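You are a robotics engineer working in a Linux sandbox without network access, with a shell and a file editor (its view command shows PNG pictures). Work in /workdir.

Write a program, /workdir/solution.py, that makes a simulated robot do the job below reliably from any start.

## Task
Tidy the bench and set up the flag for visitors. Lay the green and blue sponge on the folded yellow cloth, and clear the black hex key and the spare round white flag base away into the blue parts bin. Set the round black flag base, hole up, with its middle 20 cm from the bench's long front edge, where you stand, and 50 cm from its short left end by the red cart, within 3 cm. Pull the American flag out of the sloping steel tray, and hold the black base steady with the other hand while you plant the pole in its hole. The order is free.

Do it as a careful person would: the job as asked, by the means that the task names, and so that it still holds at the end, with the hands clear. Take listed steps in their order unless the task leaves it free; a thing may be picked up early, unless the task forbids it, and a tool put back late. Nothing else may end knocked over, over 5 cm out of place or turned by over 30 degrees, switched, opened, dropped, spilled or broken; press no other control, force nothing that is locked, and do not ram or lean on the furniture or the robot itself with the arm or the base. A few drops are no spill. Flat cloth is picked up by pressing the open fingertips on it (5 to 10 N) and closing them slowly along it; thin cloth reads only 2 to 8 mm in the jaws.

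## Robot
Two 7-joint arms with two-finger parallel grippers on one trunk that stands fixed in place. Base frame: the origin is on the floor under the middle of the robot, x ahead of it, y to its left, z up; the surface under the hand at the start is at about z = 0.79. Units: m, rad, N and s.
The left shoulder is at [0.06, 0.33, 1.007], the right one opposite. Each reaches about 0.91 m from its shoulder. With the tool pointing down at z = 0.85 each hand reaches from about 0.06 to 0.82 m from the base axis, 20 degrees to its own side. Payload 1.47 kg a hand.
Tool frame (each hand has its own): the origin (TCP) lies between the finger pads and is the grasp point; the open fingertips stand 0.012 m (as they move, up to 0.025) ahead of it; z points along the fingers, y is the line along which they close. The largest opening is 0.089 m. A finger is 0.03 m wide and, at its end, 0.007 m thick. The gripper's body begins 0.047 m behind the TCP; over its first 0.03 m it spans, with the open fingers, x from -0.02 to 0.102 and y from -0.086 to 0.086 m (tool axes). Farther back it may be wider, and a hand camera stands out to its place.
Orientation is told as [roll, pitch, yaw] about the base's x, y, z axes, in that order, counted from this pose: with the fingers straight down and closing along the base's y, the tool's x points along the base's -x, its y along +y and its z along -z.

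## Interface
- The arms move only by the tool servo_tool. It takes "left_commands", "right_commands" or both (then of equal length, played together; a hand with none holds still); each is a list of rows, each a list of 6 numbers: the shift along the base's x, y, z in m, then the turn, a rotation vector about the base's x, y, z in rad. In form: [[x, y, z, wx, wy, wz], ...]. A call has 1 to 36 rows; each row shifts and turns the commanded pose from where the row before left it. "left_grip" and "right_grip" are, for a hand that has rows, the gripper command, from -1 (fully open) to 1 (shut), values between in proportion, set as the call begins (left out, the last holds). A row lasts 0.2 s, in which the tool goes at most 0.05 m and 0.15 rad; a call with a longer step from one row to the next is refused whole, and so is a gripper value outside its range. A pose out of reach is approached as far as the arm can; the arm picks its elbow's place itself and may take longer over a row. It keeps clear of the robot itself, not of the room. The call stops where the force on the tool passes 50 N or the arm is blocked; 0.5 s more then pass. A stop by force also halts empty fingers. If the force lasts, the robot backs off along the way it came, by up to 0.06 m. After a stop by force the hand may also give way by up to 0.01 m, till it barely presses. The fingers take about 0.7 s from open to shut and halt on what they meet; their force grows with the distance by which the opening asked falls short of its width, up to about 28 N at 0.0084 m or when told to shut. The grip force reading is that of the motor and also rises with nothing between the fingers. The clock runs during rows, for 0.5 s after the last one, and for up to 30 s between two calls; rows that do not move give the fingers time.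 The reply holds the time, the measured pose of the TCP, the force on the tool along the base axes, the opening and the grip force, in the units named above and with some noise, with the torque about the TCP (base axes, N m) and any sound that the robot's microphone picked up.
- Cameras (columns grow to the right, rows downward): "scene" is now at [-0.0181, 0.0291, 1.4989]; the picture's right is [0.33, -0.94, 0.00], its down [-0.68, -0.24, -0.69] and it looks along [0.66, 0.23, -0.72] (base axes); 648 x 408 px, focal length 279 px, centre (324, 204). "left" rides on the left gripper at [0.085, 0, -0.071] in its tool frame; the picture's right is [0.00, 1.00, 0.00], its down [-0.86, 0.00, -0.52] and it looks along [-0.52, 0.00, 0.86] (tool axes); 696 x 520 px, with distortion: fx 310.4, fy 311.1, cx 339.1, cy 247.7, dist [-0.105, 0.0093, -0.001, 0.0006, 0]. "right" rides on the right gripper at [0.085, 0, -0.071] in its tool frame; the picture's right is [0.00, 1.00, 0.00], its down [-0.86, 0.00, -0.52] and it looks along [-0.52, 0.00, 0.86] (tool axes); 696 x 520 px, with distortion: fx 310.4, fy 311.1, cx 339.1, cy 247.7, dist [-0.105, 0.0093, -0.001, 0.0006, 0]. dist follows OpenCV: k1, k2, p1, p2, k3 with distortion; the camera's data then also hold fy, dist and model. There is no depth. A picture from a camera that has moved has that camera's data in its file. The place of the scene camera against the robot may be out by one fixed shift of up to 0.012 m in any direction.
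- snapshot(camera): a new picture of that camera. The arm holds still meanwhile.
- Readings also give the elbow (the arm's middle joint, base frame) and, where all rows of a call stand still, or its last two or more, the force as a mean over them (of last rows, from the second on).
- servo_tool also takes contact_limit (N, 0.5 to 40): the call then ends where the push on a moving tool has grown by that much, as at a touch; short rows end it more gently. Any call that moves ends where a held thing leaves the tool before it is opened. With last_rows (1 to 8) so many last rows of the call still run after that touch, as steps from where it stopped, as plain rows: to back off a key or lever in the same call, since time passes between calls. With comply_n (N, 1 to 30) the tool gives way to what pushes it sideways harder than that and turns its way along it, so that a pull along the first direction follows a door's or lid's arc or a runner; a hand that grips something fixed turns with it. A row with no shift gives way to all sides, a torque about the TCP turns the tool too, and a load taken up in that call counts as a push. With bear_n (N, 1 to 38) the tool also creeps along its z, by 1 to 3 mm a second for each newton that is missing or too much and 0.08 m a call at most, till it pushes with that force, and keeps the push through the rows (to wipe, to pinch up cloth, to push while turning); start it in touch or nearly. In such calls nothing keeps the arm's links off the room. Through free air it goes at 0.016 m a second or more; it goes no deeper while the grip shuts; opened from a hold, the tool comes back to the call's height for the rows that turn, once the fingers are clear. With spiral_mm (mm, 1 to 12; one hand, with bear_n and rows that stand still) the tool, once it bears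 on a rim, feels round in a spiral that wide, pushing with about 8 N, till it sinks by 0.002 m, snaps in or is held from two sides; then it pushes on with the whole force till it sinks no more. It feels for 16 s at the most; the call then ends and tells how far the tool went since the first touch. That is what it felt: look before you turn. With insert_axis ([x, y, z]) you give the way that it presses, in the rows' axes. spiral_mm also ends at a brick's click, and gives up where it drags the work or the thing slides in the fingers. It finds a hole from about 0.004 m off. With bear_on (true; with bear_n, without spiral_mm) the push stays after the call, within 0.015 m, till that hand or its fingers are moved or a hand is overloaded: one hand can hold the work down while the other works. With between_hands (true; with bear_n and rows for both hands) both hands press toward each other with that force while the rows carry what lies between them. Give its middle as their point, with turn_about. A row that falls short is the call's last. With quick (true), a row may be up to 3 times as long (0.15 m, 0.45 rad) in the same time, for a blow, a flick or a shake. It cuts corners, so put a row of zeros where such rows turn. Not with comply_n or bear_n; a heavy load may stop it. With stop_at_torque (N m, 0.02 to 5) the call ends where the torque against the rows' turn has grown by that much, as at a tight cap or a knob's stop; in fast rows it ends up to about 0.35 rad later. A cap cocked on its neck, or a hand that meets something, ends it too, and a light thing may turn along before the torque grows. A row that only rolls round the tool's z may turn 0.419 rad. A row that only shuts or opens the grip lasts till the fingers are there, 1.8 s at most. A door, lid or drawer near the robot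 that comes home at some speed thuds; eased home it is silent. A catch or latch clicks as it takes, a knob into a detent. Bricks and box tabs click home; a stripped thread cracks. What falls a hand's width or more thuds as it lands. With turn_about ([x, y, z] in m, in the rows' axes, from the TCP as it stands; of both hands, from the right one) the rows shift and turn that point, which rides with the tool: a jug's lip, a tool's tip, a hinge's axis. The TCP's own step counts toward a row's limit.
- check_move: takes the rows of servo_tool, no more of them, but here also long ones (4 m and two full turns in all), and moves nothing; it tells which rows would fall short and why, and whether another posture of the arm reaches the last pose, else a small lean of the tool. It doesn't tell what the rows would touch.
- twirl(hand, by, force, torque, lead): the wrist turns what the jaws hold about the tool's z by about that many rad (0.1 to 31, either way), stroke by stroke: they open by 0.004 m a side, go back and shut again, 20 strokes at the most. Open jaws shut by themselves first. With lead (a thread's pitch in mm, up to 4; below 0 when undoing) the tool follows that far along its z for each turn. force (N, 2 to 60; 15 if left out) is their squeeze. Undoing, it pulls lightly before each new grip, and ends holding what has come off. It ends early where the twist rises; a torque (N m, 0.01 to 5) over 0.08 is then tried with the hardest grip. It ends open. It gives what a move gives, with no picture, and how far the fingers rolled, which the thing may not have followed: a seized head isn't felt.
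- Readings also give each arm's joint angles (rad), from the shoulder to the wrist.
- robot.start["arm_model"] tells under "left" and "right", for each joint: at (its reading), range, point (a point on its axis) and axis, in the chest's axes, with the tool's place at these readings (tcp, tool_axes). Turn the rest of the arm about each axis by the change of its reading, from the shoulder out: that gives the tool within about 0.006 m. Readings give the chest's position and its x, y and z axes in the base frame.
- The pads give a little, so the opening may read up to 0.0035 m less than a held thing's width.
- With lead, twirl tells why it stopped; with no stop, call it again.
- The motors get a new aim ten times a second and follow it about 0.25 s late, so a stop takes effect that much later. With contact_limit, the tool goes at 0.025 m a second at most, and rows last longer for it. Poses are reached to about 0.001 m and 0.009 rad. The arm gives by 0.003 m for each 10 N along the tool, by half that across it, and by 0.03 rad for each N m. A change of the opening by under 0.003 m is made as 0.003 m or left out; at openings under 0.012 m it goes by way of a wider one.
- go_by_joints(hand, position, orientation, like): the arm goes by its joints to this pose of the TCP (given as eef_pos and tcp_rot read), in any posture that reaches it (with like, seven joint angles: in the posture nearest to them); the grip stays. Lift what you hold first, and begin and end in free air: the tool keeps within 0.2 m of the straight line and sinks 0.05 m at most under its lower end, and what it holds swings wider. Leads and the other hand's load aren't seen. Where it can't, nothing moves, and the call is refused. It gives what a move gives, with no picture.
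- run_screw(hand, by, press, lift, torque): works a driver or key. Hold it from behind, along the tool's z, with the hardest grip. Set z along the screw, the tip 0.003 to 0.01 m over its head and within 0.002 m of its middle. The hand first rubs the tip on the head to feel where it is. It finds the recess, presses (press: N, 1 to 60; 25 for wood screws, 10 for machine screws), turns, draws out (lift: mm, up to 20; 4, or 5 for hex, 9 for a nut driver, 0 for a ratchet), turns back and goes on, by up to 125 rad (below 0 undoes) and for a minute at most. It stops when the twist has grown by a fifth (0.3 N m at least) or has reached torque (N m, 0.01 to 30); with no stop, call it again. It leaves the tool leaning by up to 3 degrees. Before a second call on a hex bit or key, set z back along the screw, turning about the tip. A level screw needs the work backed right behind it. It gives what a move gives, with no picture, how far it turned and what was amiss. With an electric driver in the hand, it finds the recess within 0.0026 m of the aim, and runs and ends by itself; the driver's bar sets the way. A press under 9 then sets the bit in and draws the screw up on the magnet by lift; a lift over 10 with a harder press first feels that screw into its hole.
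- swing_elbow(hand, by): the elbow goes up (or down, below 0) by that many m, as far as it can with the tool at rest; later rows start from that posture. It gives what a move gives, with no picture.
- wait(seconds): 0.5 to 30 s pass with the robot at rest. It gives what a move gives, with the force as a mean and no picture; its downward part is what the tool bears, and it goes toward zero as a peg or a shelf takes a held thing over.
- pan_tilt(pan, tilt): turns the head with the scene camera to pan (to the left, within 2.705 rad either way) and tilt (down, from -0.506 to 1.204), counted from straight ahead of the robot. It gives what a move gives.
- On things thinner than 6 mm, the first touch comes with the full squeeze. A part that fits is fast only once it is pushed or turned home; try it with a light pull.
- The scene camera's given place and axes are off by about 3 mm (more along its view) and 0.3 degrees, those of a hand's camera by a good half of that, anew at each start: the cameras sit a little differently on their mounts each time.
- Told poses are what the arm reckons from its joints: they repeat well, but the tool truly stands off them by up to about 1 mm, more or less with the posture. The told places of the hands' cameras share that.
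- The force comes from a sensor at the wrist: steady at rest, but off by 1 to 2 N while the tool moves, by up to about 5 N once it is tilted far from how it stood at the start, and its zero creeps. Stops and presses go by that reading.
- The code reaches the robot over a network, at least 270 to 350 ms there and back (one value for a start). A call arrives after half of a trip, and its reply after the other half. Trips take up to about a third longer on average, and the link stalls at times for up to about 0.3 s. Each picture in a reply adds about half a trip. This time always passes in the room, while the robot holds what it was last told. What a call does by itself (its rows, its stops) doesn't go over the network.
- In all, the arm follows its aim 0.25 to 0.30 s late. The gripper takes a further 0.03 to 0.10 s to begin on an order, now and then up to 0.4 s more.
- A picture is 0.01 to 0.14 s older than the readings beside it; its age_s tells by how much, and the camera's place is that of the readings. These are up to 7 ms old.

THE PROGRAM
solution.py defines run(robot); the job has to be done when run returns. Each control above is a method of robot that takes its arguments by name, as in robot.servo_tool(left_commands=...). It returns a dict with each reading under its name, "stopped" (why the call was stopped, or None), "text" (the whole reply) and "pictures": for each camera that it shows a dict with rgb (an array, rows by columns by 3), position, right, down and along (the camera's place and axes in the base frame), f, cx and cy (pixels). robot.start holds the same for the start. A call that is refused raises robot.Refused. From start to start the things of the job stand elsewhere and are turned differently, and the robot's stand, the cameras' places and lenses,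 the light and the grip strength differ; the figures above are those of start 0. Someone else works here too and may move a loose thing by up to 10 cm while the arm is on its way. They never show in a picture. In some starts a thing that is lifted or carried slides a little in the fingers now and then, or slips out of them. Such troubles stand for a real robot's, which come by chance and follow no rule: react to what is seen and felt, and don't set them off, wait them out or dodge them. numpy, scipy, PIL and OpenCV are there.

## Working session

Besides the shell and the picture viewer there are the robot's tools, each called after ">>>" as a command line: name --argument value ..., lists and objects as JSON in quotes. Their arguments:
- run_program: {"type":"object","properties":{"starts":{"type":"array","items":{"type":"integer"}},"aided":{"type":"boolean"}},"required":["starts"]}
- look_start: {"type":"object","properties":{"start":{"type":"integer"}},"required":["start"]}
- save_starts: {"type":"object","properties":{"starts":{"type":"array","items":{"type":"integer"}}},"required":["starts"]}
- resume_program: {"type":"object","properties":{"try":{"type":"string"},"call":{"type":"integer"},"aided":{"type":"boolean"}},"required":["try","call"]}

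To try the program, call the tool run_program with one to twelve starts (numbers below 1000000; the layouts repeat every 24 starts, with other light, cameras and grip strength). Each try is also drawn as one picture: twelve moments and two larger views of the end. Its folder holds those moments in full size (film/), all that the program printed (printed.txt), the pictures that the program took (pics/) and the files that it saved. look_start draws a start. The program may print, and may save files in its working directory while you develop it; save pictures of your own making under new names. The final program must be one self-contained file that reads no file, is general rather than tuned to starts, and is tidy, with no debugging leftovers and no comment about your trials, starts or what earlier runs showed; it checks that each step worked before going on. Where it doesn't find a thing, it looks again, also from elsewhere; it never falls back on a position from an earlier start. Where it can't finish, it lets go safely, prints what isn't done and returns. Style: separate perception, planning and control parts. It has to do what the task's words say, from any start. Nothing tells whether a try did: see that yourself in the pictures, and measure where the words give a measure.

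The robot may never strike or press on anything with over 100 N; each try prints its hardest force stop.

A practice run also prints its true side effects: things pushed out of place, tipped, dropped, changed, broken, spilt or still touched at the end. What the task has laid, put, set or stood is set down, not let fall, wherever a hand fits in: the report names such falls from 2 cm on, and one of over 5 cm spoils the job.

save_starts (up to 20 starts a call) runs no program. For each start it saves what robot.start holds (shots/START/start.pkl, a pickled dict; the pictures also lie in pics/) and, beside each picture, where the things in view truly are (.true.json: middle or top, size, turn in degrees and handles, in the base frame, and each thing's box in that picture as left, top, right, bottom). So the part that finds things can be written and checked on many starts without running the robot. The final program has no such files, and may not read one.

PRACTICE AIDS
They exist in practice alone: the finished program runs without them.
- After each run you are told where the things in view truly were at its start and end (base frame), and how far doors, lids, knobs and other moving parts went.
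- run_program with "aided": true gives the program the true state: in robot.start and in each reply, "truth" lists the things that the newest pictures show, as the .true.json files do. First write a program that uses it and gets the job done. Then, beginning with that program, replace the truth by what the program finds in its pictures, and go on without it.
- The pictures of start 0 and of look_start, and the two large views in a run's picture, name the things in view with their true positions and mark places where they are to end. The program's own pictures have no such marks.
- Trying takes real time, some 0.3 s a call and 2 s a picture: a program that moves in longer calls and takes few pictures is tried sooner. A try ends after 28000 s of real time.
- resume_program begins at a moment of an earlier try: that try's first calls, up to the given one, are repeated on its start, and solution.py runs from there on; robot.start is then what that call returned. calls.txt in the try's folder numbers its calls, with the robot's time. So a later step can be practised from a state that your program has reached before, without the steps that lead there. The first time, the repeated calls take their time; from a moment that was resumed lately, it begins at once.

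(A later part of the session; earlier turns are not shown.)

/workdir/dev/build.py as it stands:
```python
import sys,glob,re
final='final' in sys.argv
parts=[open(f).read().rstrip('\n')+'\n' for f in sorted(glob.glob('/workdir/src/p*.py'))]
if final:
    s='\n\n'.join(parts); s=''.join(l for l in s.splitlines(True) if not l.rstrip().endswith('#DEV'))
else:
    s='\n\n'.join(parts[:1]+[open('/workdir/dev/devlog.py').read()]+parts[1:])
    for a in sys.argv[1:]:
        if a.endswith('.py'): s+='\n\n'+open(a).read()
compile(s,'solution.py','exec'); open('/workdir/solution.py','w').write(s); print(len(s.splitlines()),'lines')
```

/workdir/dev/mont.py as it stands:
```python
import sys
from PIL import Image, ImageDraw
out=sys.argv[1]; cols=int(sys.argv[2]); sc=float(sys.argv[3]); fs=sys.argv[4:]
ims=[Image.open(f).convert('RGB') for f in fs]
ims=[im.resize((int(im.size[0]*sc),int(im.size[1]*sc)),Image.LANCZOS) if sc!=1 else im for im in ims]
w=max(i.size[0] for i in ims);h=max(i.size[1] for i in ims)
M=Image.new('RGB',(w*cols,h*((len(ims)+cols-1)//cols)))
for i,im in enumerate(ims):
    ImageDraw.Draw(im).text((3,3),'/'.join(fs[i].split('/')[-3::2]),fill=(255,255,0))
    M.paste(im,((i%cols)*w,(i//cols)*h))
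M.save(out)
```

View /workdir/runs/072_start14/film.png

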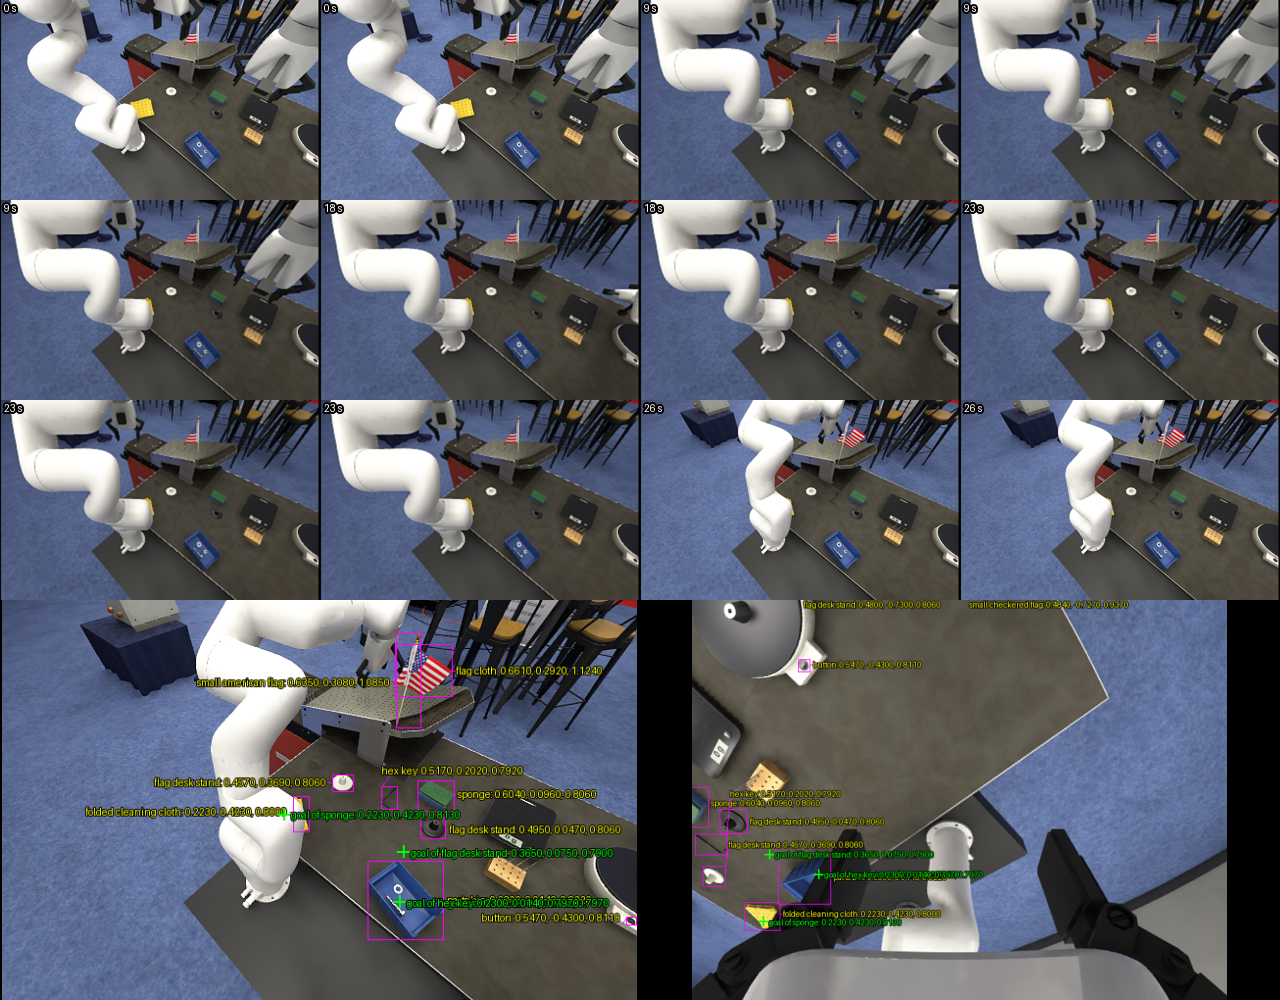

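View /workdir/runs/072_start19/film.png

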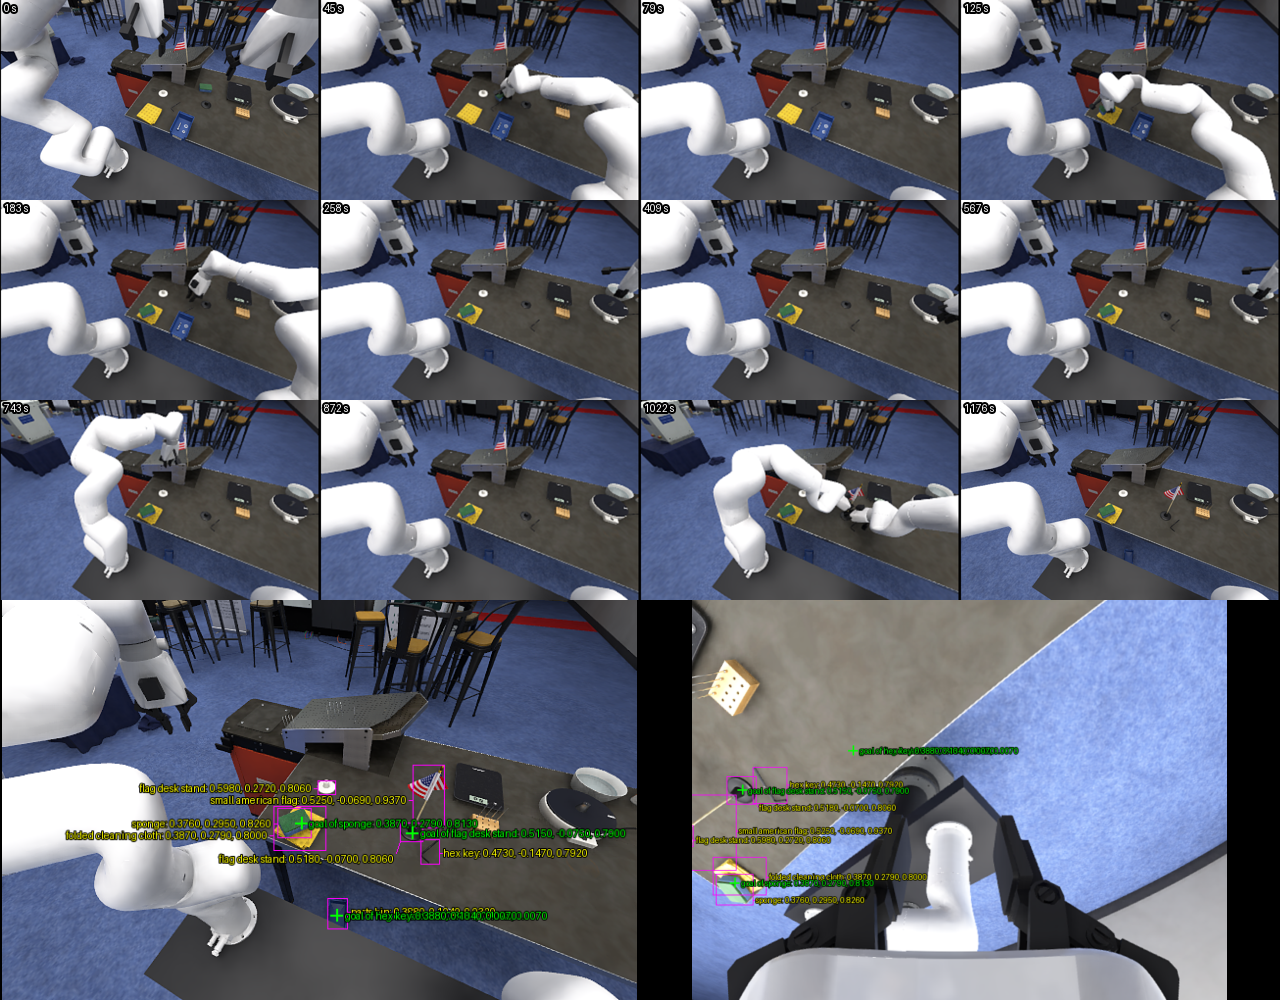

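```bash
cd /workdir; cat runs/072_start14/calls.txt | cut -c1-420; ls runs/072_start14 runs/072_start14/pics; cat src/p3_planning.py | head -330
```

```text
1 9.4 s go_by_joints
2 11.9 s go_by_joints
3 14.4 s go_by_joints
4 17.8 s go_by_joints
5 18.1 s snapshot
6 23.1 s go_by_joints
7 26.0 s go_by_joints
runs/072_start14:
calls.txt
film
film.png
pics
printed.txt
solution.py

runs/072_start14/pics:
000_left.json
000_left.png
000_right.json
000_right.png
000_scene.json
000_scene.png
007_right.json
007_right.png
# ======================================================================================
# Planning
# ======================================================================================

FULL_STRETCH, FULL_FOLD = 0.722, 2.92
DRAG = 0.07
ALL_ROUND = np.arange(12) * np.pi / 6


class Arm:
    """Kinematics of one arm, for many postures at once."""

    def __init__(self, start, side):
        model = start["arm_model"][side]
        chest, axes = np.array(start["chest position"]), np.array(start["chest axes"])
        self.side = side
        self.rest = np.array(model["at"])
        self.low, self.high = np.array(model["range"]).T
        self.points = np.array(model["point"]) @ axes + chest
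        self.axes = unit(np.array(model["axis"]) @ axes)
        self.cross = np.cross(np.eye(3), self.axes[:, None, :])
        self.tcp = np.array(model["tcp"]) @ axes + chest
        self.tool = Rotation.from_matrix((np.array(model["tool_axes"]) @ axes).T).as_matrix()
        self.shoulder, upper, elbow, wrist = self.points[1:5]
        forearm = self.axes[4] * np.sign(self.axes[4] @ (elbow - wrist))
        flange = self.tcp + self.tool[:, 2] * ((wrist - self.tcp) @ self.tool[:, 2])
        hull = [(1, (self.shoulder + upper) / 2, 0.115), (2, upper, 0.08), (2, elbow, 0.115)]
        hull += [(3, wrist + forearm * d, r) for d, r in
                 ((0.30, 0.10), (0.24, 0.07), (0.18, 0.06), (0.12, 0.065), (0.06, 0.08))]
        hull += [(4, wrist, 0.088), (5, (wrist + flange) / 2 + self.tool[:, 2] * 0.02, 0.062),
                 (5, flange, 0.055), (5, flange + self.tool[:, 2] * 0.04, 0.047)]
        self.hull_links, self.hull_points, self.hull_radii = (np.array(part) for part in zip(*hull))

    def links(self, q):
        rotation, shift = np.tile(np.eye(3), (len(q), 1, 1)), np.zeros((len(q), 3))
        rotations, shifts = [], []
        for i, k in enumerate(self.cross):
            angle = (q[:, i] - self.rest[i])[:, None, None]
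            joint = np.eye(3) + np.sin(angle) * k + (1 - np.cos(angle)) * (k @ k)
            shift = shift + np.einsum("nij,nj->ni", rotation, self.points[i] - joint @ self.points[i])
            rotation = rotation @ joint
            rotations.append(rotation)
            shifts.append(shift)
        return np.stack(rotations, 1), np.stack(shifts, 1)

    def pose(self, q):
        rotations, shifts = self.links(np.atleast_2d(q))
        return rotations[:, 6] @ self.tcp + shifts[:, 6], rotations[:, 6] @ self.tool

    def jacobian(self, q):
        rotations, shifts = self.links(q)
        point = rotations[:, 6] @ self.tcp + shifts[:, 6]
        axes = np.einsum("nkij,kj->nki", rotations, self.axes)
        pivots = np.einsum("nkij,kj->nki", rotations, self.points) + shifts
        columns = np.concatenate([np.cross(axes, point[:, None] - pivots), axes], 2)
        return point, rotations[:, 6] @ self.tool, columns.transpose(0, 2, 1)

    def spheres(self, q):
        rotations, shifts = self.links(np.atleast_2d(q))
        centres = np.einsum("nkij,kj->nki", rotations[:, self.hull_links], self.hull_points)
        centres += shifts[:, self.hull_links]
        return np.concatenate([centres, np.broadcast_to(self.hull_radii[:, None], (*centres.shape[:2], 1))], 2)

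    def solve(self, points, axes, seeds, steps=12, free_roll=False):
        """Postures near the seeds that reach the poses, and which of them do."""
        q = np.array(seeds, float)
        for _ in range(steps):
            point, rotation, jacobian = self.jacobian(q)
            error = np.c_[points - point, turn_between(rotation, axes)]
            damped = jacobian @ jacobian.transpose(0, 2, 1) + 2e-4 * np.eye(6)
            change = np.einsum("nji,nj->ni", jacobian, np.linalg.solve(damped, error[..., None])[..., 0])
            q += change * np.minimum(1, 0.35 / (np.abs(change).max(1, keepdims=True) + 1e-9))
            q[:, :6] = np.clip(q[:, :6], self.low[:6], self.high[:6])
        if free_roll:
            q[:, 6] = wrap(q[:, 6])
        inside = (np.minimum(q - self.low, self.high - q).min(1) > 0.06) & (q[:, 3] < FULL_FOLD)
        return q, inside & (np.linalg.norm(error, axis=1) < 0.001)

    def seeds(self, points, axes, swivel):
        """Elbow-up postures that point toward the poses, the elbow swung aside by swivel."""
        to = points - self.shoulder
        q = np.tile([0.0, 0.2, -swivel, 1.5, 0.0, 1.1, 0.0], (len(points), 1))
        q[:, 0] = np.arctan2(to[:, 1], to[:, 0]) * self.axes[0, 2] + 0.7 * swivel
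        _, rotation, jacobian = self.jacobian(q)
        tilt = np.array([align(a, b) for a, b in zip(rotation[:, :, 2], axes[:, :, 2])])
        roll = np.einsum("ni,ni->n", turn_between(tilt @ rotation, axes),
                         np.einsum("nij,nj->ni", tilt, jacobian[:, 3:, 6]))
        q[:, 6] = roll
        return q

    def stretch(self, points, axes):
        """How far from the shoulder the wrist would be at these poses."""
        return np.linalg.norm(points - 0.247 * axes[..., 2] - self.shoulder, axis=-1)

    def strain(self, q):
        """Cost of postures near a joint's end, near a singularity or with the elbow swung far."""
        room = np.minimum(q - self.low, self.high - q)
        agility = np.linalg.svd(self.jacobian(q)[2], compute_uv=False)[:, -1]
        return (4 * np.maximum(0.35 - room, 0).sum(1) + 30 * np.maximum(0.07 - agility, 0)
                + 0.15 * np.abs(q[:, 2]) + 0.04 * np.abs(q[:, 4]) + 0.02 * np.abs(q[:, 6]))


class Room:
    """Obstacles: convex solids, as their half spaces, and spheres."""

    def __init__(self, solids, spheres):
        most = max(len(planes) for planes in solids)
        self.planes = np.array([np.resize(planes, (most, 4)) for planes in solids], np.float32)
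        self.spheres = np.reshape(spheres, (-1, 4)).astype(np.float32)

    def gaps(self, spheres):
        """For each set of spheres, the least gap to any obstacle."""
        gaps = []
        for chunk in np.array_split(spheres.astype(np.float32), 1 + len(spheres) // 100):
            centres = chunk[..., :3].reshape(-1, 3)
            heights = centres @ self.planes[..., :3].reshape(-1, 3).T + self.planes[..., 3].ravel()
            nearest = heights.reshape(len(centres), len(self.planes), -1).max(2).min(1)
            if len(self.spheres):
                squares = ((centres ** 2).sum(1)[:, None] + (self.spheres[:, :3] ** 2).sum(1)
                           - 2 * centres @ self.spheres[:, :3].T)
                nearest = np.minimum(nearest, (np.sqrt(np.abs(squares)) - self.spheres[:, 3]).min(1))
            gaps.append((nearest.reshape(chunk.shape[:2]) - chunk[..., 3]).min(1))
        return np.concatenate(gaps)

    def blocks(self, eyes, target):
        """Which lines of sight to the target an obstacle cuts."""
        along = np.linspace(0.1, 0.9, 25)[None, :, None]
        line = eyes[:, None] + along * (target - eyes[:, None])
        return self.gaps(np.concatenate([line, np.full((*line.shape[:2], 1), 0.004)], 2)) < 0


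@dataclass
class Hand:
    """How a hand is set: its opening, and the spheres of what it holds in the tool's frame."""
    opening: float
    load: np.ndarray = field(default_factory=lambda: np.zeros((0, 4)))

    def spheres(self, points, axes):
        """The palm's spheres, the fingers' and the load's, at many poses."""
        def placed(local):
            centres = np.einsum("nij,kj->nki", axes, local[:, :3]) + points[:, None]
            return np.concatenate([centres, np.broadcast_to(local[:, 3:], (*centres.shape[:2], 1))], 2)
        return placed(palm_spheres(self.opening)), placed(np.vstack([finger_spheres(self.opening), self.load]))

    def gaps(self, room, points, axes, working=False):
        """Least gap at each pose. At work, the fingers and the load may be down on the bench."""
        palm, ends = self.spheres(points, axes)
        everything = np.concatenate([palm, ends], 1)
        low = palm if working else everything
        return np.minimum(room.gaps(everything), (low[..., 2] - low[..., 3]).min(1) - BENCH_Z)


def whole_arm(arm, hand, joints, point, axes):
    """The spheres of an arm with its hand and load."""
    palm, ends = hand.spheres(point[None], axes[None])
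    return np.vstack([arm.spheres(joints)[0], palm[0], ends[0]])


@dataclass
class Stance:
    """A working pose of a hand, the way back from it, and the posture at the end of that way."""
    point: np.ndarray
    axes: np.ndarray
    back: np.ndarray
    cost: float = 0.0
    target: object = None
    working_joints: np.ndarray = None
    joints: np.ndarray = None

    def is_like(self, other):
        return np.abs(self.axes - other.axes).max() < 0.12 and np.abs(self.point - other.point).max() < 0.012


def crowding(gaps, wanted):
    return 3 * (np.maximum(wanted - gaps, 0) / wanted) ** 2


def settle(arm, hand, room, options, thorough=False, near=None, keep=90):
    """The options that the arm can take without touching anything, the best first.
    With a posture `near`, those count as better that the joints reach from there by a short way."""
    if not options:
        return []
    points, axes, backs, costs = (np.array([getattr(o, k) for o in options]) for k in ("point", "axes", "back", "cost"))
    gaps = np.min([hand.gaps(room, points + t * backs, axes, True) for t in (0, 0.15, 0.3, 0.5, 0.75)], 0)
    gaps = np.minimum(gaps, hand.gaps(room, points + backs, axes) - 0.005)
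    stretch = arm.stretch(points, axes)
    costs = costs + crowding(gaps, 0.02)
    usable = np.flatnonzero((gaps > 0.001) & (stretch < FULL_STRETCH))
    usable = usable[np.argsort((costs + 25 * np.maximum(stretch - 0.68, 0))[usable])]
    stances = []
    for first in range(0, min(len(usable), 4 * keep), keep):
        batch = usable[first:first + keep]
        seeds = [arm.seeds(points[batch], axes[batch], swivel) for swivel in (0.0, 0.7, -0.7, 1.4)]
        if near is not None:
            seeds += [np.tile(near + twist * np.array([0, 0, 0, 0, 1, 0, -1]), (len(batch), 1)) for twist in (0, -1, 1)]
        index = np.tile(batch, len(seeds))
        working, good = arm.solve(points[index], axes[index], np.vstack(seeds), 25, free_roll=True)
        index, working = index[good], working[good]
        if not len(index):
            continue
        middle, good = arm.solve(points[index] + backs[index] / 2, axes[index], working, 8)
        above, also = arm.solve(points[index] + backs[index], axes[index], middle, 8)
        link_gaps = np.min([room.gaps(arm.spheres(q)[:, 1:]) for q in (working, middle, above)], 0)
        total = costs[index] + np.maximum(arm.strain(working), arm.strain(above)) + crowding(link_gaps, 0.03)
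        if near is not None:
            total += 0.7 * np.abs(above - near).max(1)
        for k in np.flatnonzero(good & also & (link_gaps > 0)):
            stances.append(replace(options[index[k]], cost=total[k], working_joints=working[k], joints=above[k]))
        if stances and not thorough and min(s.cost for s in stances) < costs[batch].max() + 0.5:
            break
    return sorted(stances, key=lambda stance: stance.cost)


def distinct(stances):
    """The first of each group of stances that are much alike."""
    kept = []
    for stance in stances:
        if not any(stance.is_like(other) for other in kept):
            kept.append(stance)
    return kept


def parking_joints(arm):
    """A posture in which the hand waits high up, out to its own side."""
    outward = np.sign(arm.shoulder[1])
    points = np.array([arm.shoulder + (0.27, 0.24 * outward, 0.15)])
    axes = tool_axes(np.pi + 0.7 * outward)[None]
    return arm.solve(points, axes, arm.seeds(points, axes, 0.0), 30, free_roll=True)[0][0]


def posture_gaps(arm, hand, room, q):
    links = arm.spheres(q)[:, 1:]
    link_gaps = np.minimum(room.gaps(links), (links[..., 2] - links[..., 3]).min(1) - BENCH_Z)
    return np.minimum(link_gaps + 0.01, hand.gaps(room, *arm.pose(q)))


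def find_path(arm, hand, room, start, goal, passed):
    """Postures from start to goal between which the joints may run straight; None if there are none.
    Postures that the arm has passed may serve again."""

    def free(a, b, gap_a, gap_b, margin):
        count = 3 + int(np.abs(b - a).max() / 0.025)
        q = np.linspace(a, b, count)
        points = arm.pose(q)[0]
        run = np.r_[0, np.cumsum(np.linalg.norm(np.diff(points, axis=0), axis=1))]
        wanted = np.minimum(margin, np.minimum(gap_a - 0.003 + 0.1 * run, gap_b - 0.003 + 0.1 * run[::-1]))
        return bool(np.all(posture_gaps(arm, hand, room, q) >= wanted))

    def waypoints(scatter):
        blends = np.linspace(start, goal, 5)
        if scatter:
            blends = np.repeat(blends, 3, 0) + np.random.default_rng(0).normal(0, scatter, (15, 7))
        points, axes = arm.pose(blends)
        inward = unit((arm.shoulder - points) * (1, 1, 0))
        shifts = list(itertools.product((0.0, 0.07, 0.16, 0.3), (0.0, 0.1, 0.22)))
        targets = np.vstack([points + UP * rise + inward * pull for rise, pull in shifts])
        q, good = arm.solve(targets, np.tile(axes, (len(shifts), 1, 1)), np.tile(blends, (len(shifts), 1)), 20)
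        return q[good]

    def search(nodes, margin):
        nodes = np.vstack([start, goal, nodes])
        gaps = posture_gaps(arm, hand, room, nodes)
        usable = [i for i in range(1, len(nodes)) if i == 1 or gaps[i] > margin]
        weights = np.array([1, 1, 0.5, 0.8, 0.3, 0.4, 0.2])
        spans = np.linalg.norm((nodes[:, None] - nodes[None]) * weights, axis=2) + 0.3
        queue = [(spans[0, i] + spans[i, 1] * (i != 1), spans[0, i], i, (0,)) for i in usable]
        heapq.heapify(queue)
        reached = {0}
        for _ in range(600):
            while queue and queue[0][2] in reached:
                heapq.heappop(queue)
            if not queue:
                break
            _, length, i, trail = heapq.heappop(queue)
            if not free(nodes[trail[-1]], nodes[i], gaps[trail[-1]], gaps[i], margin):
                continue
            if i == 1:
                return [nodes[k] for k in trail + (1,)]
            reached.add(i)
            for k in usable:
                if k not in reached:
                    cost = length + spans[i, k]
                    heapq.heappush(queue, (cost + spans[k, 1] * (k != 1), cost, k, trail + (i,)))
        return None

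    if free(start, goal, *posture_gaps(arm, hand, room, np.array([start, goal])), 0.035):
        return [start, goal]
    for scatter, margin in ((0, 0.035), (0, 0.02), (0.35, 0.015)):
        path = search(np.vstack([waypoints(scatter), *passed]), margin)
        if path:
            return path
    return None


def split_path(arm, path):
    """The same path in hops along which the tool keeps near a straight line."""
    hops = []
    for a, b in zip(path, path[1:]):
        points = arm.pose(np.linspace(a, b, 15))[0]
        stray = np.linalg.norm(points - np.linspace(points[0], points[-1], 15), axis=1).max()
        if stray > 0.12 or points[:, 2].min() < points[[0, -1], 2].min() - 0.03:
            hops += split_path(arm, [a, (a + b) / 2, b])
        else:
            hops.append(b)
    return hops


def cheapest_way(costs, first, is_last):
    """The cheapest chain of neighbouring cells through a grid of costs; None if there is none."""
    open_cells = {cell: cost for cell, cost in np.ndenumerate(costs) if np.isfinite(cost) and cell != first}
    queue = [(0.0, (first,))]
    while queue:
        total, trail = heapq.heappop(queue)
        if len(trail) > 1 and is_last(trail[-1]):
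            return trail[1:]
        for cell in itertools.product(*((i - 1, i, i + 1) for i in trail[-1])):
            if cell in open_cells:
                length = sum(a != b for a, b in zip(cell, trail[-1])) ** 0.5
                heapq.heappush(queue, (total + open_cells.pop(cell) + length, trail + (cell,)))
    return None


def low_route(arm, hand, room, bench, start, setting, floor):
    """Points and axes that take a load from the start to over a setting, round or over what stands between,
    close above the bench and away from its edges. At the height `floor` the load would rest on the bench."""
    (point, axes), cell, middle = start, 0.015, 7
    run, spin = (setting.point - point) * (1, 1, 0), turn_between(axes, setting.axes)
    shares = np.linspace(0, 1, 2 + int(max(np.linalg.norm(run) / cell, np.linalg.norm(spin) / 0.1)))
    asides, rises = np.arange(-middle, middle + 1) * cell, np.arange(2, 10) * cell
    points = (np.r_[point[:2], floor] + shares[:, None, None, None] * run
```

>>> save_starts --starts '[12,13,14,15,16,17,18,19,20,21,22,23]'

```text
shots/12: start.pkl, pics/000_scene.true.json, pics/000_right.true.json, pics/000_left.true.json
shots/13: start.pkl, pics/000_scene.true.json, pics/000_right.true.json, pics/000_left.true.json
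shots/14: start.pkl, pics/000_scene.true.json, pics/000_right.true.json, pics/000_left.true.json
shots/15: start.pkl, pics/000_scene.true.json, pics/000_right.true.json, pics/000_left.true.json
shots/16: start.pkl, pics/000_scene.true.json, pics/000_right.true.json, pics/000_left.true.json
shots/17: start.pkl, pics/000_scene.true.json, pics/000_right.true.json, pics/000_left.true.json
shots/18: start.pkl, pics/000_scene.true.json, pics/000_right.true.json, pics/000_left.true.json
shots/19: start.pkl, pics/000_scene.true.json, pics/000_right.true.json, pics/000_left.true.json
shots/20: start.pkl, pics/000_scene.true.json, pics/000_right.true.json, pics/000_left.true.json
shots/21: start.pkl, pics/000_scene.true.json, pics/000_right.true.json, pics/000_left.true.json
shots/22: start.pkl, pics/000_scene.true.json, pics/000_right.true.json, pics/000_left.true.json
shots/23: start.pkl, pics/000_scene.true.json, pics/000_right.true.json, pics/000_left.true.json
```

```bash
cd /workdir && awk '$2>150 && $2<275' runs/072_start19/calls.txt | tr '\n' ';'; ls runs/072_start19/pics | tr '\n' ' ' | cut -c1-1200; ls runs/072_start19/film; cat dev/fake.py | head -80; sed -n 330,666p src/p3_planning.py
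```

```text
60 151.3 s servo_tool;61 154.5 s go_by_joints;62 154.8 s snapshot;63 157.1 s servo_tool;64 163.4 s servo_tool;65 163.8 s snapshot;66 165.8 s servo_tool;67 166.1 s snapshot;68 173.4 s go_by_joints;69 176.3 s servo_tool;70 178.8 s go_by_joints;71 180.7 s go_by_joints;72 181.1 s snapshot;73 183.3 s servo_tool;74 189.6 s servo_tool;75 190.1 s snapshot;76 192.9 s servo_tool;77 194.0 s servo_tool;78 196.2 s servo_tool;79 197.8 s servo_tool;80 201.4 s servo_tool;81 204.3 s servo_tool;82 205.6 s servo_tool;83 206.0 s snapshot;84 210.0 s servo_tool;85 213.1 s servo_tool;86 216.1 s servo_tool;87 217.2 s servo_tool;88 218.5 s servo_tool;89 223.3 s servo_tool;90 225.3 s servo_tool;91 227.0 s servo_tool;92 228.7 s servo_tool;93 229.1 s snapshot;94 232.1 s go_by_joints;95 232.4 s snapshot;96 235.9 s go_by_joints;97 236.3 s snapshot;98 240.1 s go_by_joints;99 242.4 s go_by_joints;100 242.8 s snapshot;101 246.2 s go_by_joints;102 248.5 s go_by_joints;103 248.8 s snapshot;104 254.0 s go_by_joints;105 254.3 s snapshot;106 258.2 s go_by_joints;107 260.5 s go_by_joints;108 263.8 s go_by_joints;109 264.2 s snapshot;110 268.1 s go_by_joints;111 270.6 s go_by_joints;112 271.0 s snapshot;113 274.1 s go_by_joints;000_left.json 000_left.png 000_right.json 000_right.png 000_scene.json 000_scene.png 008_right.json 008_right.png 013_right.json 013_right.png 027_right.json 027_right.png 036_right.json 036_right.png 041_left.json 041_left.png 045_right.json 045_right.png 049_right.json 049_right.png 053_right.json 053_right.png 068_right.json 068_right.png 076_right.json 076_right.png 083_left.json 083_left.png 087_left.json 087_left.png 089_left.json 089_left.png 095_right.json 095_right.png 099_right.json 099_right.png 109_right.json 109_right.png 121_right.json 121_right.png 123_right.json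 123_right.png 125_right.json 125_right.png 129_left.json 129_left.png 132_right.json 132_right.png 134_right.json 134_right.png 139_left.json 139_left.png 142_right.json 142_right.png 146_left.json 146_left.png 149_right.json 149_right.png 153_left.json 153_left.png 155_left.json 155_left.png 159_right.json 159_right.png 163_left.json 163_left.png 166_right.json 166_right.png 169_right.json 169_right.png 171_right.json 171_right.png 174_left.json 174_left.png 178_right.json 178_right.png 181_left.json 181_left.png 185_left.json 185_left.png 189_right.json 189_right.png 191_right.json 191_right.png 193_right.
00_0s.png
01_45s.png
02_79s.png
03_125s.png
04_183s.png
05_258s.png
06_409s.png
07_567s.png
08_743s.png
09_872s.png
10_1022s.png
11_1176s.png
# plans from the start pictures only, no robot
import sys,pickle,time,json
sys.path.insert(0,'/workdir'); import solution as S; from solution import *
class R:
    class Refused(Exception): pass
def job_for(s):
    r=R(); r.start=pickle.load(open(f'/workdir/shots/{s}/start.pkl','rb'))
    S.DEV['truth'].clear()
    for c in ('left','right'): dev_truth({'truth':json.load(open(f'/workdir/shots/{s}/pics/000_{c}.true.json'))})
    j=Planter(r); j.park=lambda side:None; j.aim=lambda *a,**k:None; j.survey(); return j
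if __name__=='__main__':
  for s in map(int,sys.argv[1:]):
    print('=====',s); t=time.time(); j=job_for(s)
    j.body.spheres=lambda side:whole_arm(j.body.arms[side],Hand(0.05),q:=parking_joints(j.body.arms[side]),*(x[0] for x in j.body.arms[side].pose(q)))
    for n in HOMES:
        t=time.time()
        if n not in j.scene.places: continue
        plan=j.plan_move(n,True)
        if not plan: print('NOPLAN',n); continue
        side,g,relay=plan; t1=time.time()-t; pl=j.scene.places.pop(n); hold=Hold(n,pl,g.point,g.axes); arm=j.body.arms[side]
        sts=j.settings(side,hold,j.free_spots(n) if relay else j.targets(n),g.working_joints); room=j.room(side); res='HIGH'; st=sts[0]
        for k,c in enumerate(distinct(sts)[:6]):
            r=low_route(arm,Hand(jaws_for(n,pl).squeeze+0.005,hold.spheres()),room,j.scene.bench,(g.point+g.back*0.012/0.11,g.axes),c,g.point[2])
            if r and can_follow(arm,room,g.working_joints,*r): res=f"{k} "+''.join('%x'%int(round(z*100)) for z in r[0][:,2]-g.point[2]); st=c; break
        print('RES',n,side,'relay'*relay,f'{g.cost:.2f} {st.cost:.2f} z {g.axes[:,2].round(2)} y {g.axes[2,1]:.2f} spin {np.degrees(turn_between(g.axes,st.axes)[2]):.0f}',res,f'{t1:.1f} {time.time()-t-t1:.1f}s')
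        j.scene.places[n]=replace(pl,point=st.target.point,yaw=st.target.yaw)
    points = (np.r_[point[:2], floor] + shares[:, None, None, None] * run
              + asides[:, None, None] * np.cross(UP, unit(run + 1e-9)) + rises[:, None] * UP)
    turned = np.broadcast_to((turn(shares[:, None] * spin) @ axes)[:, None, None], (*points.shape, 3))
    gaps = hand.gaps(room, points.reshape(-1, 3), turned.reshape(-1, 3, 3), True).reshape(points.shape[:3])
    stretch = arm.stretch(points, turned)
    costs = (20 * rises + 2 * np.abs(asides[:, None]) + crowding(gaps, 0.025) + 3 * ~on_top(bench, points, 0.05)
             + 40 * np.maximum(stretch - 0.69, 0))
    tight = gaps < np.minimum(0.008, 0.15 * np.linalg.norm(points - point, axis=-1) - 0.002)
    costs[tight | (stretch > FULL_STRETCH)] = np.inf
    first = (0, middle, max(int(round((point[2] - floor - rises[0]) / cell)), -1))
    cells = cheapest_way(costs, first, lambda c: c[:2] == (len(shares) - 1, middle)
                         and points[c][2] > setting.point[2] + 0.025)
    return cells and (np.array([points[c] for c in cells]), np.array([turned[c] for c in cells]))


def can_follow(arm, room, joints, points, axes):
    """Whether the arm, from a posture, can take its tool through these poses with its links in the clear."""
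    postures = [joints]
    for point, turned in zip(points, axes):
        (posture,), (good,) = arm.solve(point[None], turned[None], postures[-1][None], 6)
        if not good:
            return False
        postures.append(posture)
    dev_log("route ends at", postures[-1].round(2))  #DEV
    return room.gaps(arm.spheres(np.array(postures))[:, 1:]).min() > 0


def way_up(hand, room, point, axes, height):
    """The shift that raises a hand by a height, slanting where something is over or beside it."""
    ways = height * (UP + np.vstack([np.zeros(3), ring(0.7, 0, 8)]))
    gaps = np.min([hand.gaps(room, point + t * ways, np.tile(axes, (len(ways), 1, 1)), True) - 0.01 * t
                   for t in (0.2, 0.4, 0.7, 1)], 0)
    return ways[np.argmax(np.minimum(gaps, 0.003))]


def pinch(spot, floor, yaw, pitch, roll, width, opening):
    """The pose that shuts the fingertips on `spot`, their lowest corner at the height `floor`."""
    axes = tool_axes(yaw, pitch, roll)
    corners = np.vstack([box((-0.015, 0.015), (-w / 2 - 0.006, w / 2 + 0.006), (fingertip(w),))
                         for w in (width, opening)])
    anchor = axes @ (0.007 * np.clip(pitch / 0.3, -1, 1), 0, fingertip(width) - 0.005)
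    return np.r_[spot[:2] - anchor[:2], floor - (corners @ axes.T)[:, 2].min()], axes


def ways_back(axes, rise):
    """Straight up, or at some cost slanting away as the hand leans; for one that leans far, also nearly level."""
    lean = -axes[:, 2] * (1, 1, 0)
    ways = [(UP * rise, 0.0), ((UP + 1.3 * lean) * rise, 0.1), ((0.4 * UP + 1.3 * lean) * rise, 0.4)]
    return ways[:1 + np.searchsorted((0.15, 0.6), np.linalg.norm(lean))]


def pinch_options(spots, floor, yaws, pitches, rolls, width, opening):
    """Stances for each spot (with its cost) and each way of holding the hand; the first pitch is best."""
    options = []
    for (spot, cost), yaw, pitch, roll in itertools.product(spots, yaws, np.radians(pitches), np.radians(rolls)):
        point, axes = pinch(spot, floor, yaw, pitch, roll, width, opening)
        cost += 1.2 * abs(abs(pitch) - np.radians(abs(pitches[0]))) + 0.5 * max(-pitch, 0) + 5 * abs(roll)
        options += [Stance(point, axes, back, cost + extra) for back, extra in ways_back(axes, 0.11)]
    return options


@dataclass
class Jaws:
    """The openings with which a thing is met, squeezed and let go, and the most that it reads when held."""
    meet: float
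    squeeze: float
    release: float
    widest: float


def jaws_for(name, place=None):
    if name == "sponge":
        width = place.form[1]
        return Jaws(width + 0.024, 0.55 * width, width + 0.016, width + 0.005)
    return Jaws(0.026, 0.0, 0.018, 0.009) if name in THIN else Jaws(0.05, 0.0, 0.04, 0.03)


def grasp_options(name, place):
    """The stances in which a thing can be taken. The costly ones serve far off and under the tray."""
    z, opening = place.point[2], jaws_for(name, place).meet
    both_ways = place.yaw + np.array([0, np.pi])
    if name == "sponge":
        length, width, height = place.form
        spots = [(place.to_base((s * length, 0, 0)), 2.5 * abs(s)) for s in (0, -0.17, 0.17)]
        return pinch_options(spots, z + max(0.003, height - 0.03), both_ways,
                             (0, 15, 30, 42, -15, -30, -42, -52), (0, -9, 9, -18, 18), width - 0.01, opening)
    if name == "key":
        spots = [(place.to_base((s, 0, 0)), 20 * abs(s - 0.008)) for s in (0.008, -0.006, 0.02, -0.02, -0.033)]
        short_arm = [(place.to_base((KEY_LONG / 2, place.form * 0.022, 0)), 1.5)]
        steep = (32, 42, -32, -42, -52, -62)
        return (pinch_options(spots, z + 0.001, both_ways, (22, 0, -22, *steep), (0,), KEY_THICK, opening)
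                + pinch_options(short_arm, z + 0.001, both_ways + np.pi / 2, steep, (0,), KEY_THICK, opening))
    return pinch_options([(place.point, 0.0)], z + 0.012, np.arange(24) * np.pi / 12,
                         (0, 12, 24, 36, -12, -24, -36, -48), (0,), 0.024, opening)


def load_spheres(name, place):
    """Spheres that fill a thing where it lies."""
    if name == "sponge":
        size = np.array(place.form)
        radius = size.min() / 2
        axes = [np.linspace(-s / 2 + radius, s / 2 - radius, int(round(s / radius)) - 1) for s in size]
        local = box(*axes) + UP * size[2] / 2
    elif name == "key":
        radius = 0.004
        local = np.array([(a, 0, 0.003) for a in np.linspace(-1, 1, 8) * (KEY_LONG / 2 - 0.002)]
                         + [(KEY_LONG / 2, place.form * b, 0.003) for b in (0.016, KEY_SHORT - 0.003)])
    elif name == "flag":
        radius = 0.004
        local = box(np.linspace(0, POLE_LENGTH, 24) - POLE_GRIP, (0,), (0.003,))
    else:
        radius = 0.005
        local = ring(DISC_RADIUS - radius, 0.004, 12)
    return np.c_[place.to_base(local), np.full(len(local), radius)]


def sponge_drag_options(place, bench, room):
    """Stances that press the shut fingertips on the sponge; each one's target is a free way toward the front."""
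    leans = np.radians([(30, 0), (-42, 0), (-52, 0), (-62, 0), (0, 50), (0, -50), (0, 66), (0, -66)])
    options = []
    for aside in (-0.3, 0.0, 0.3, 0.7, 1.1):
        way = -DRAG * heading(bench.yaw + aside)
        passed = np.array([load_spheres("sponge", replace(place, point=place.point + t * way)) for t in (0.5, 1)])
        if room.gaps(passed).min() > 0.003 and bench.to_local(place.point + way)[0] > 0.25:
            for share, yaw, lean in itertools.product((0.1, 0.3), np.arange(24) * np.pi / 12, leans):
                point, axes = pinch(place.point + share * way, place.point[2] + place.form[2] - 0.007, yaw, *lean, 0, 0)
                options.append(Stance(point, axes, way + UP * 0.02, abs(aside - 0.2) + np.abs(lean).max(), way))
    return free_pushes(options, room)


def toppling_options(place, green, bench, room):
    """Stances from which the shut fingertips push a sponge on edge over, so that its green side comes up."""
    length, thickness, height = place.form
    lying = Place(place.point - green * (thickness + height) / 2, place.yaw, form=(length, height, thickness))
    spheres = load_spheres("sponge", lying)
    if room.gaps(spheres[None])[0] < 0.005 or not on_top(bench, spheres[:, :3], 0.04).all():
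        return []
    options = pinch_options([(place.point + 0.045 * green, 0.0)], place.point[2] + height - 0.008, ALL_ROUND,
                            (0, 20, -20), (0,), 0.0, 0.0)
    return free_pushes([replace(option, target=-DRAG * green) for option in options], room)


def free_pushes(options, room):
    """Those stances from which the shut hand has room to go on by the stance's target."""
    gaps = [Hand(0.0).gaps(room, np.array([o.point + UP * 0.02, o.point + o.target]), np.array([o.axes] * 2), True)
            for o in options]
    return [option for option, gap in zip(options, gaps) if gap.min() > 0.004]


@dataclass
class Hold:
    """A thing in a hand: where it lay, and the pose and the opening with which it was taken."""
    name: str
    place: Place
    point: np.ndarray
    axes: np.ndarray
    width: float = 0.0

    def spheres(self):
        spheres = load_spheres(self.name, self.place)
        return np.c_[(spheres[:, :3] - self.point) @ self.axes, spheres[:, 3]]

    def setting_options(self, targets):
        """Stances that put the thing, as level as it lay, at each place (with its cost)."""
        options = []
        for target, cost in targets:
            spin = turn(UP * (target.yaw - self.place.yaw))
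            point = target.point + spin @ (self.point - self.place.point)
            options.append(Stance(point, spin @ self.axes, UP * 0.12, cost, target))
        return options


def spots_near(point, reach, cost):
    """The point itself, and at a cost others round it; each with every turn."""
    spots = [(point, 0.0)] + [(point + step, cost) for step in ring(reach, 0, 4)]
    return [(Place(spot, yaw), extra) for spot, extra in spots for yaw in np.arange(18) * np.pi / 9]


def spots_in_bin(name, bin_place):
    if name == "key":
        return [(Place(bin_place.to_base((0.004 + s, 0, z)), bin_place.yaw + flip), 40 * abs(s) + cost)
                for s in (0, -0.006, 0.006) for flip in (0, np.pi)
                for z, cost in ((0.005, 0.0), (0.011, 0.3), (0.017, 0.6), (0.024, 1.4), (0.034, 5.0), (0.048, 7.0))]
    return [(Place(bin_place.to_base((0.004 + s, 0, 0.012)), bin_place.yaw + yaw), 10 * abs(s))
            for s in (0, -0.015, 0.015) for yaw in np.arange(24) * np.pi / 12]


def clear_spots(bench, room, middle):
    """The roomiest spots on the bench near the given middle, each with every turn."""
    points = bench.to_base(box(np.arange(0.08, 0.36, 0.03), np.arange(-0.75, -0.2, 0.03), (0,)))
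    gaps = room.gaps(np.c_[points + UP * 0.004, np.zeros(len(points))][:, None])
    costs = 20 * np.maximum(0.11 - gaps, 0) + 3 * np.abs(points[:, 1]) + np.linalg.norm(points - middle, axis=1)
    best = []
    for i in np.argsort(costs):
        if len(best) < 10 and all(np.linalg.norm(points[i] - points[k]) > 0.04 for k in best):
            best.append(i)
    return [(Place(points[i], yaw), costs[i]) for i in best for yaw in np.arange(12) * np.pi / 6]


def follow_thing(name, stance, before, after):
    """A stance carried along with the thing that it is meant for; None if that has moved far."""
    angle = 0.0 if name in ("white", "black") else wrap(after.yaw - before.yaw, np.pi)
    if after.distance(before) > 0.014 or abs(angle) > 0.25:
        return None
    spin = turn(UP * angle)
    return replace(stance, point=after.point + spin @ (stance.point - before.point), axes=spin @ stance.axes)


POLE_OPENING, BASE_OPENING, CLOTH_OPENING = 0.034, 0.046, 0.05
HOVER = 0.06
SLANT = np.radians(48)


def pole_options(pole):
    """Stances that take the bare pole at a slant, the camera below the hand."""
    options = []
    for bearing, slant, (distance, cost) in itertools.product(np.radians(np.arange(-60, 61, 15)), (48, 56),
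                                                              ((POLE_GRIP, 0.0), (POLE_GRIP + 0.012, 0.3))):
        axes = align(UP, pole.axis) @ tool_axes(bearing, np.radians(slant))
        options.append(Stance(pole.at(distance) - 0.011 * axes[:, 2], axes, -0.07 * unit(axes[:, 2] * (1, 1, 0.5)),
                              cost + 0.6 * abs(bearing + 0.15) + 0.02 * (slant - 48)))
    return options


def lifting_options(pole, for_planting):
    """Stances that take a fallen pole from above: so that it sits as one from the tray does, or in any way."""
    yaw, slope = np.arctan2(pole.axis[1], pole.axis[0]), np.degrees(np.arcsin(pole.axis[2]))
    if for_planting:
        shifts, ways = (0, -0.015, 0.015, 0.03), [(yaw, slope - np.array([42, 34, 27]))]
    else:
        pitches = np.array([22, 0, 32, 42, -22, -32, -42])
        shifts, ways = (0.03, 0.01, -0.015, -0.045, -0.07), [(yaw, pitches + slope), (yaw + np.pi, pitches - slope)]
    options = []
    for shift, (bearing, pitches) in itertools.product(shifts, ways):
        spot = pole.at(POLE_GRIP + shift)
        floor = BENCH_Z + 0.001 if spot[2] < BENCH_Z + 0.012 else spot[2] - POLE_RADIUS
        options += pinch_options([(spot, 25 * abs(shift - shifts[0]))], floor, [bearing], pitches, (0,),
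                                 2 * POLE_RADIUS, jaws_for("flag").meet)
    return options


def towing_options(stripes, normal):
    """Stances from which the fingertips go down on the flag's cloth, where that lies on a surface with this normal."""
    tilt, options = align(UP, normal), []
    spots = [(stripes, 0.0)] + [(stripes + step, 0.5) for step in ring(0.02, 0, 6)]
    for rise in (0.0, 0.02, 0.04):
        floor = max(stripes[2] - 0.02 + rise, BENCH_Z + 0.002)
        options += [Stance(stripes + tilt @ (o.point - stripes), tilt @ o.axes, tilt @ o.back, o.cost + 25 * rise)
                    for o in pinch_options(spots, floor, ALL_ROUND, (0, 18, -18, -32, -45), (0,), 0.0, CLOTH_OPENING)]
    return options


def as_lying(held):
    """The hold with which a pole, given in the tool's frame, is laid down level."""
    axis = TOOL_DOWN @ held.axis
    axes = align(axis, unit(axis * (1, 1, 0))) @ TOOL_DOWN
    under = axes @ held.at(POLE_GRIP) - UP * POLE_RADIUS
    under[2] = min(under[2], (box((-0.015, 0.015), (0,), (fingertip(0),)) @ axes.T)[:, 2].min())
    return Hold("flag", Place(under, np.arctan2(axis[1], axis[0])), np.zeros(3), axes)


def sits_well(held):
    """Whether a pole, given in the tool's frame, can be planted as it is held."""
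    return 0.55 < np.arccos(-held.axis[2]) < 1.2 and 0.075 < np.linalg.norm(held.tip) < 0.15


def waiting_options(arm):
    """Stances in which a hand waits with the flag upright, out to its own side."""
    return [Stance(arm.shoulder + (0.5, 0.2 * np.sign(arm.shoulder[1]), 0.17), tool_axes(bearing, SLANT), np.zeros(3))
            for bearing in np.radians(np.arange(-20, 81, 20))]


def steadying_options(place):
    """Stances that hold a base's boss from the side with the fingertips, leaving the hole free."""
    options = []
    for bearing in np.radians(np.arange(20, 171, 10)):
        point = place.point + UP * 0.047 - 0.003 * heading(bearing)
        axes = tool_axes(bearing, np.radians(47))
        options += [Stance(point, axes, UP * 0.08 - reach * heading(bearing), cost, bearing)
                    for reach, cost in ((0.055, 0.0), (0.03, 0.5))]
    return options


def planting_options(held, axes, place, opposite, room):
    """Stances with the held pole upright on the floor of the base's hole, well apart from the other hand.
    Those count as better from whose way back the hand's camera sees the base."""
    upright = align(axes @ held.axis, UP) @ axes
    upright = turn(-UP * np.arctan2(upright[1, 2], upright[0, 2])) @ upright
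    options = []
    for apart in np.radians(np.arange(90, 151, 10)):
        bearing = opposite - apart
        turned = turn(UP * bearing) @ upright
        point = place.point + UP * (BOSS_HEIGHT - HOLE_DEPTH) - turned @ held.tip
        back = UP * (HOLE_DEPTH + HOVER) - 0.085 * heading(bearing)
        eye = point + back + tool_axes(bearing, SLANT) @ CAMERA_AT
        rim = [place.point - DISC_RADIUS * heading(bearing + aside) for aside in (-1.4, -0.7, 0, 0.7, 1.4)]
        hidden = np.mean([room.blocks(eye[None], spot) for spot in rim])
        options.append(Stance(point, turned, back, 2 * abs(apart - np.radians(120)) + 2 * hidden))
    return options


def base_outlook(planting, place, slant):
    """The pose, as high as a planting's way back and at no greater slant, from which the camera sees the base."""
    bearing = np.arctan2(planting.axes[1, 2], planting.axes[0, 2])
    axes = turn(heading(bearing + np.pi / 2) * max(np.arccos(-planting.axes[2, 2]) - slant, 0)) @ planting.axes
    eye = axes @ CAMERA_AT
    distance = (planting.point + planting.back + eye - place.point)[2] / -axes[2, 2]
    return place.point - distance * axes[:, 2] - eye, axes


class HoleGuess:
    """Where the hole may be, about a first estimate, given the spots at which the pole didn't go in."""

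    def __init__(self, spread=0.001, play=0.0006):
        steps = np.arange(-20, 21) * 0.0002
        self.spots = box(steps, steps, (0,))[:, :2]
        self.odds = np.exp(-np.linalg.norm(self.spots, axis=1) / spread)
        self.play = play

    def rule_out(self, spot):
        self.odds *= 1 - 0.85 * np.exp(-(np.linalg.norm(self.spots - spot, axis=1) / self.play) ** 4)

    def best(self):
        side = int(np.sqrt(len(self.odds)))
        return self.spots[np.argmax(cv2.GaussianBlur(self.odds.reshape(side, side), (0, 0), 2))]


def viewing_options(target, distance, bearings, pitches, room):
    """Stances from which the hand's camera sees a point just past the fingertips; the first pitch is best."""
    sight = unit((-0.36, 0, 0.93))
    options = []
    for yaw, pitch, reach in itertools.product(bearings, np.radians(pitches), (1, 0.75)):
        axes = tool_axes(yaw, pitch)
        point = target - axes @ (CAMERA_AT + sight * distance * reach)
        options.append(Stance(point, axes, np.zeros(3), 0.8 * abs(pitch - np.radians(pitches[0])) + 1 - reach))
    eyes = np.array([o.point + o.axes @ CAMERA_AT for o in options])
    return [o for o, hidden in zip(options, room.blocks(eyes, target + UP * 0.04)) if not hidden]
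```

```bash
cd /workdir && cat dev/show.py; python3 - <<'E'
from PIL import Image
import glob
d='runs/072_start19/pics/'
fs=['000_scene.png','000_left.png','095_right.png','099_right.png','109_right.png','121_right.png']
ims=[Image.open(d+f).convert('RGB').resize((696,520)) for f in fs]
W=Image.new('RGB',(696*3,520*2))
for i,im in enumerate(ims): W.paste(im,((i%3)*696,(i//3)*520))
W.save('/tmp/m.png')
E
python3 dev/build.py
```

```text
# montage of a run's pictures by call number: show.py RUN scale cols n1 n2 ...
import sys,glob,re,subprocess
run=glob.glob(f'/workdir/runs/{int(sys.argv[1]):03d}_*')
run=[r for r in run if len(run)==1 or r.endswith('start'+sys.argv[2])][0]; args=sys.argv[3:] if len(glob.glob(f'/workdir/runs/{int(sys.argv[1]):03d}_*'))>1 else sys.argv[2:]
states=sorted(glob.glob(f'{run}/state_*.pkl')); pics=[p for p in sorted(glob.glob(f'{run}/pics/*.png'),key=lambda p:int(p.split('/')[-1].split('_')[0])) if not p.split('/')[-1].startswith('000')]
pics=pics[len(pics)-len(states):]; m={int(re.findall(r'(\d+)\.pkl',s)[0]):p for s,p in zip(states,pics)}
fs=[m[int(n)] for n in args[2:]]; print(fs)
subprocess.run(['python3','/workdir/dev/mont.py','/tmp/m.png',args[1],args[0]]+fs)
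2781 lines
```

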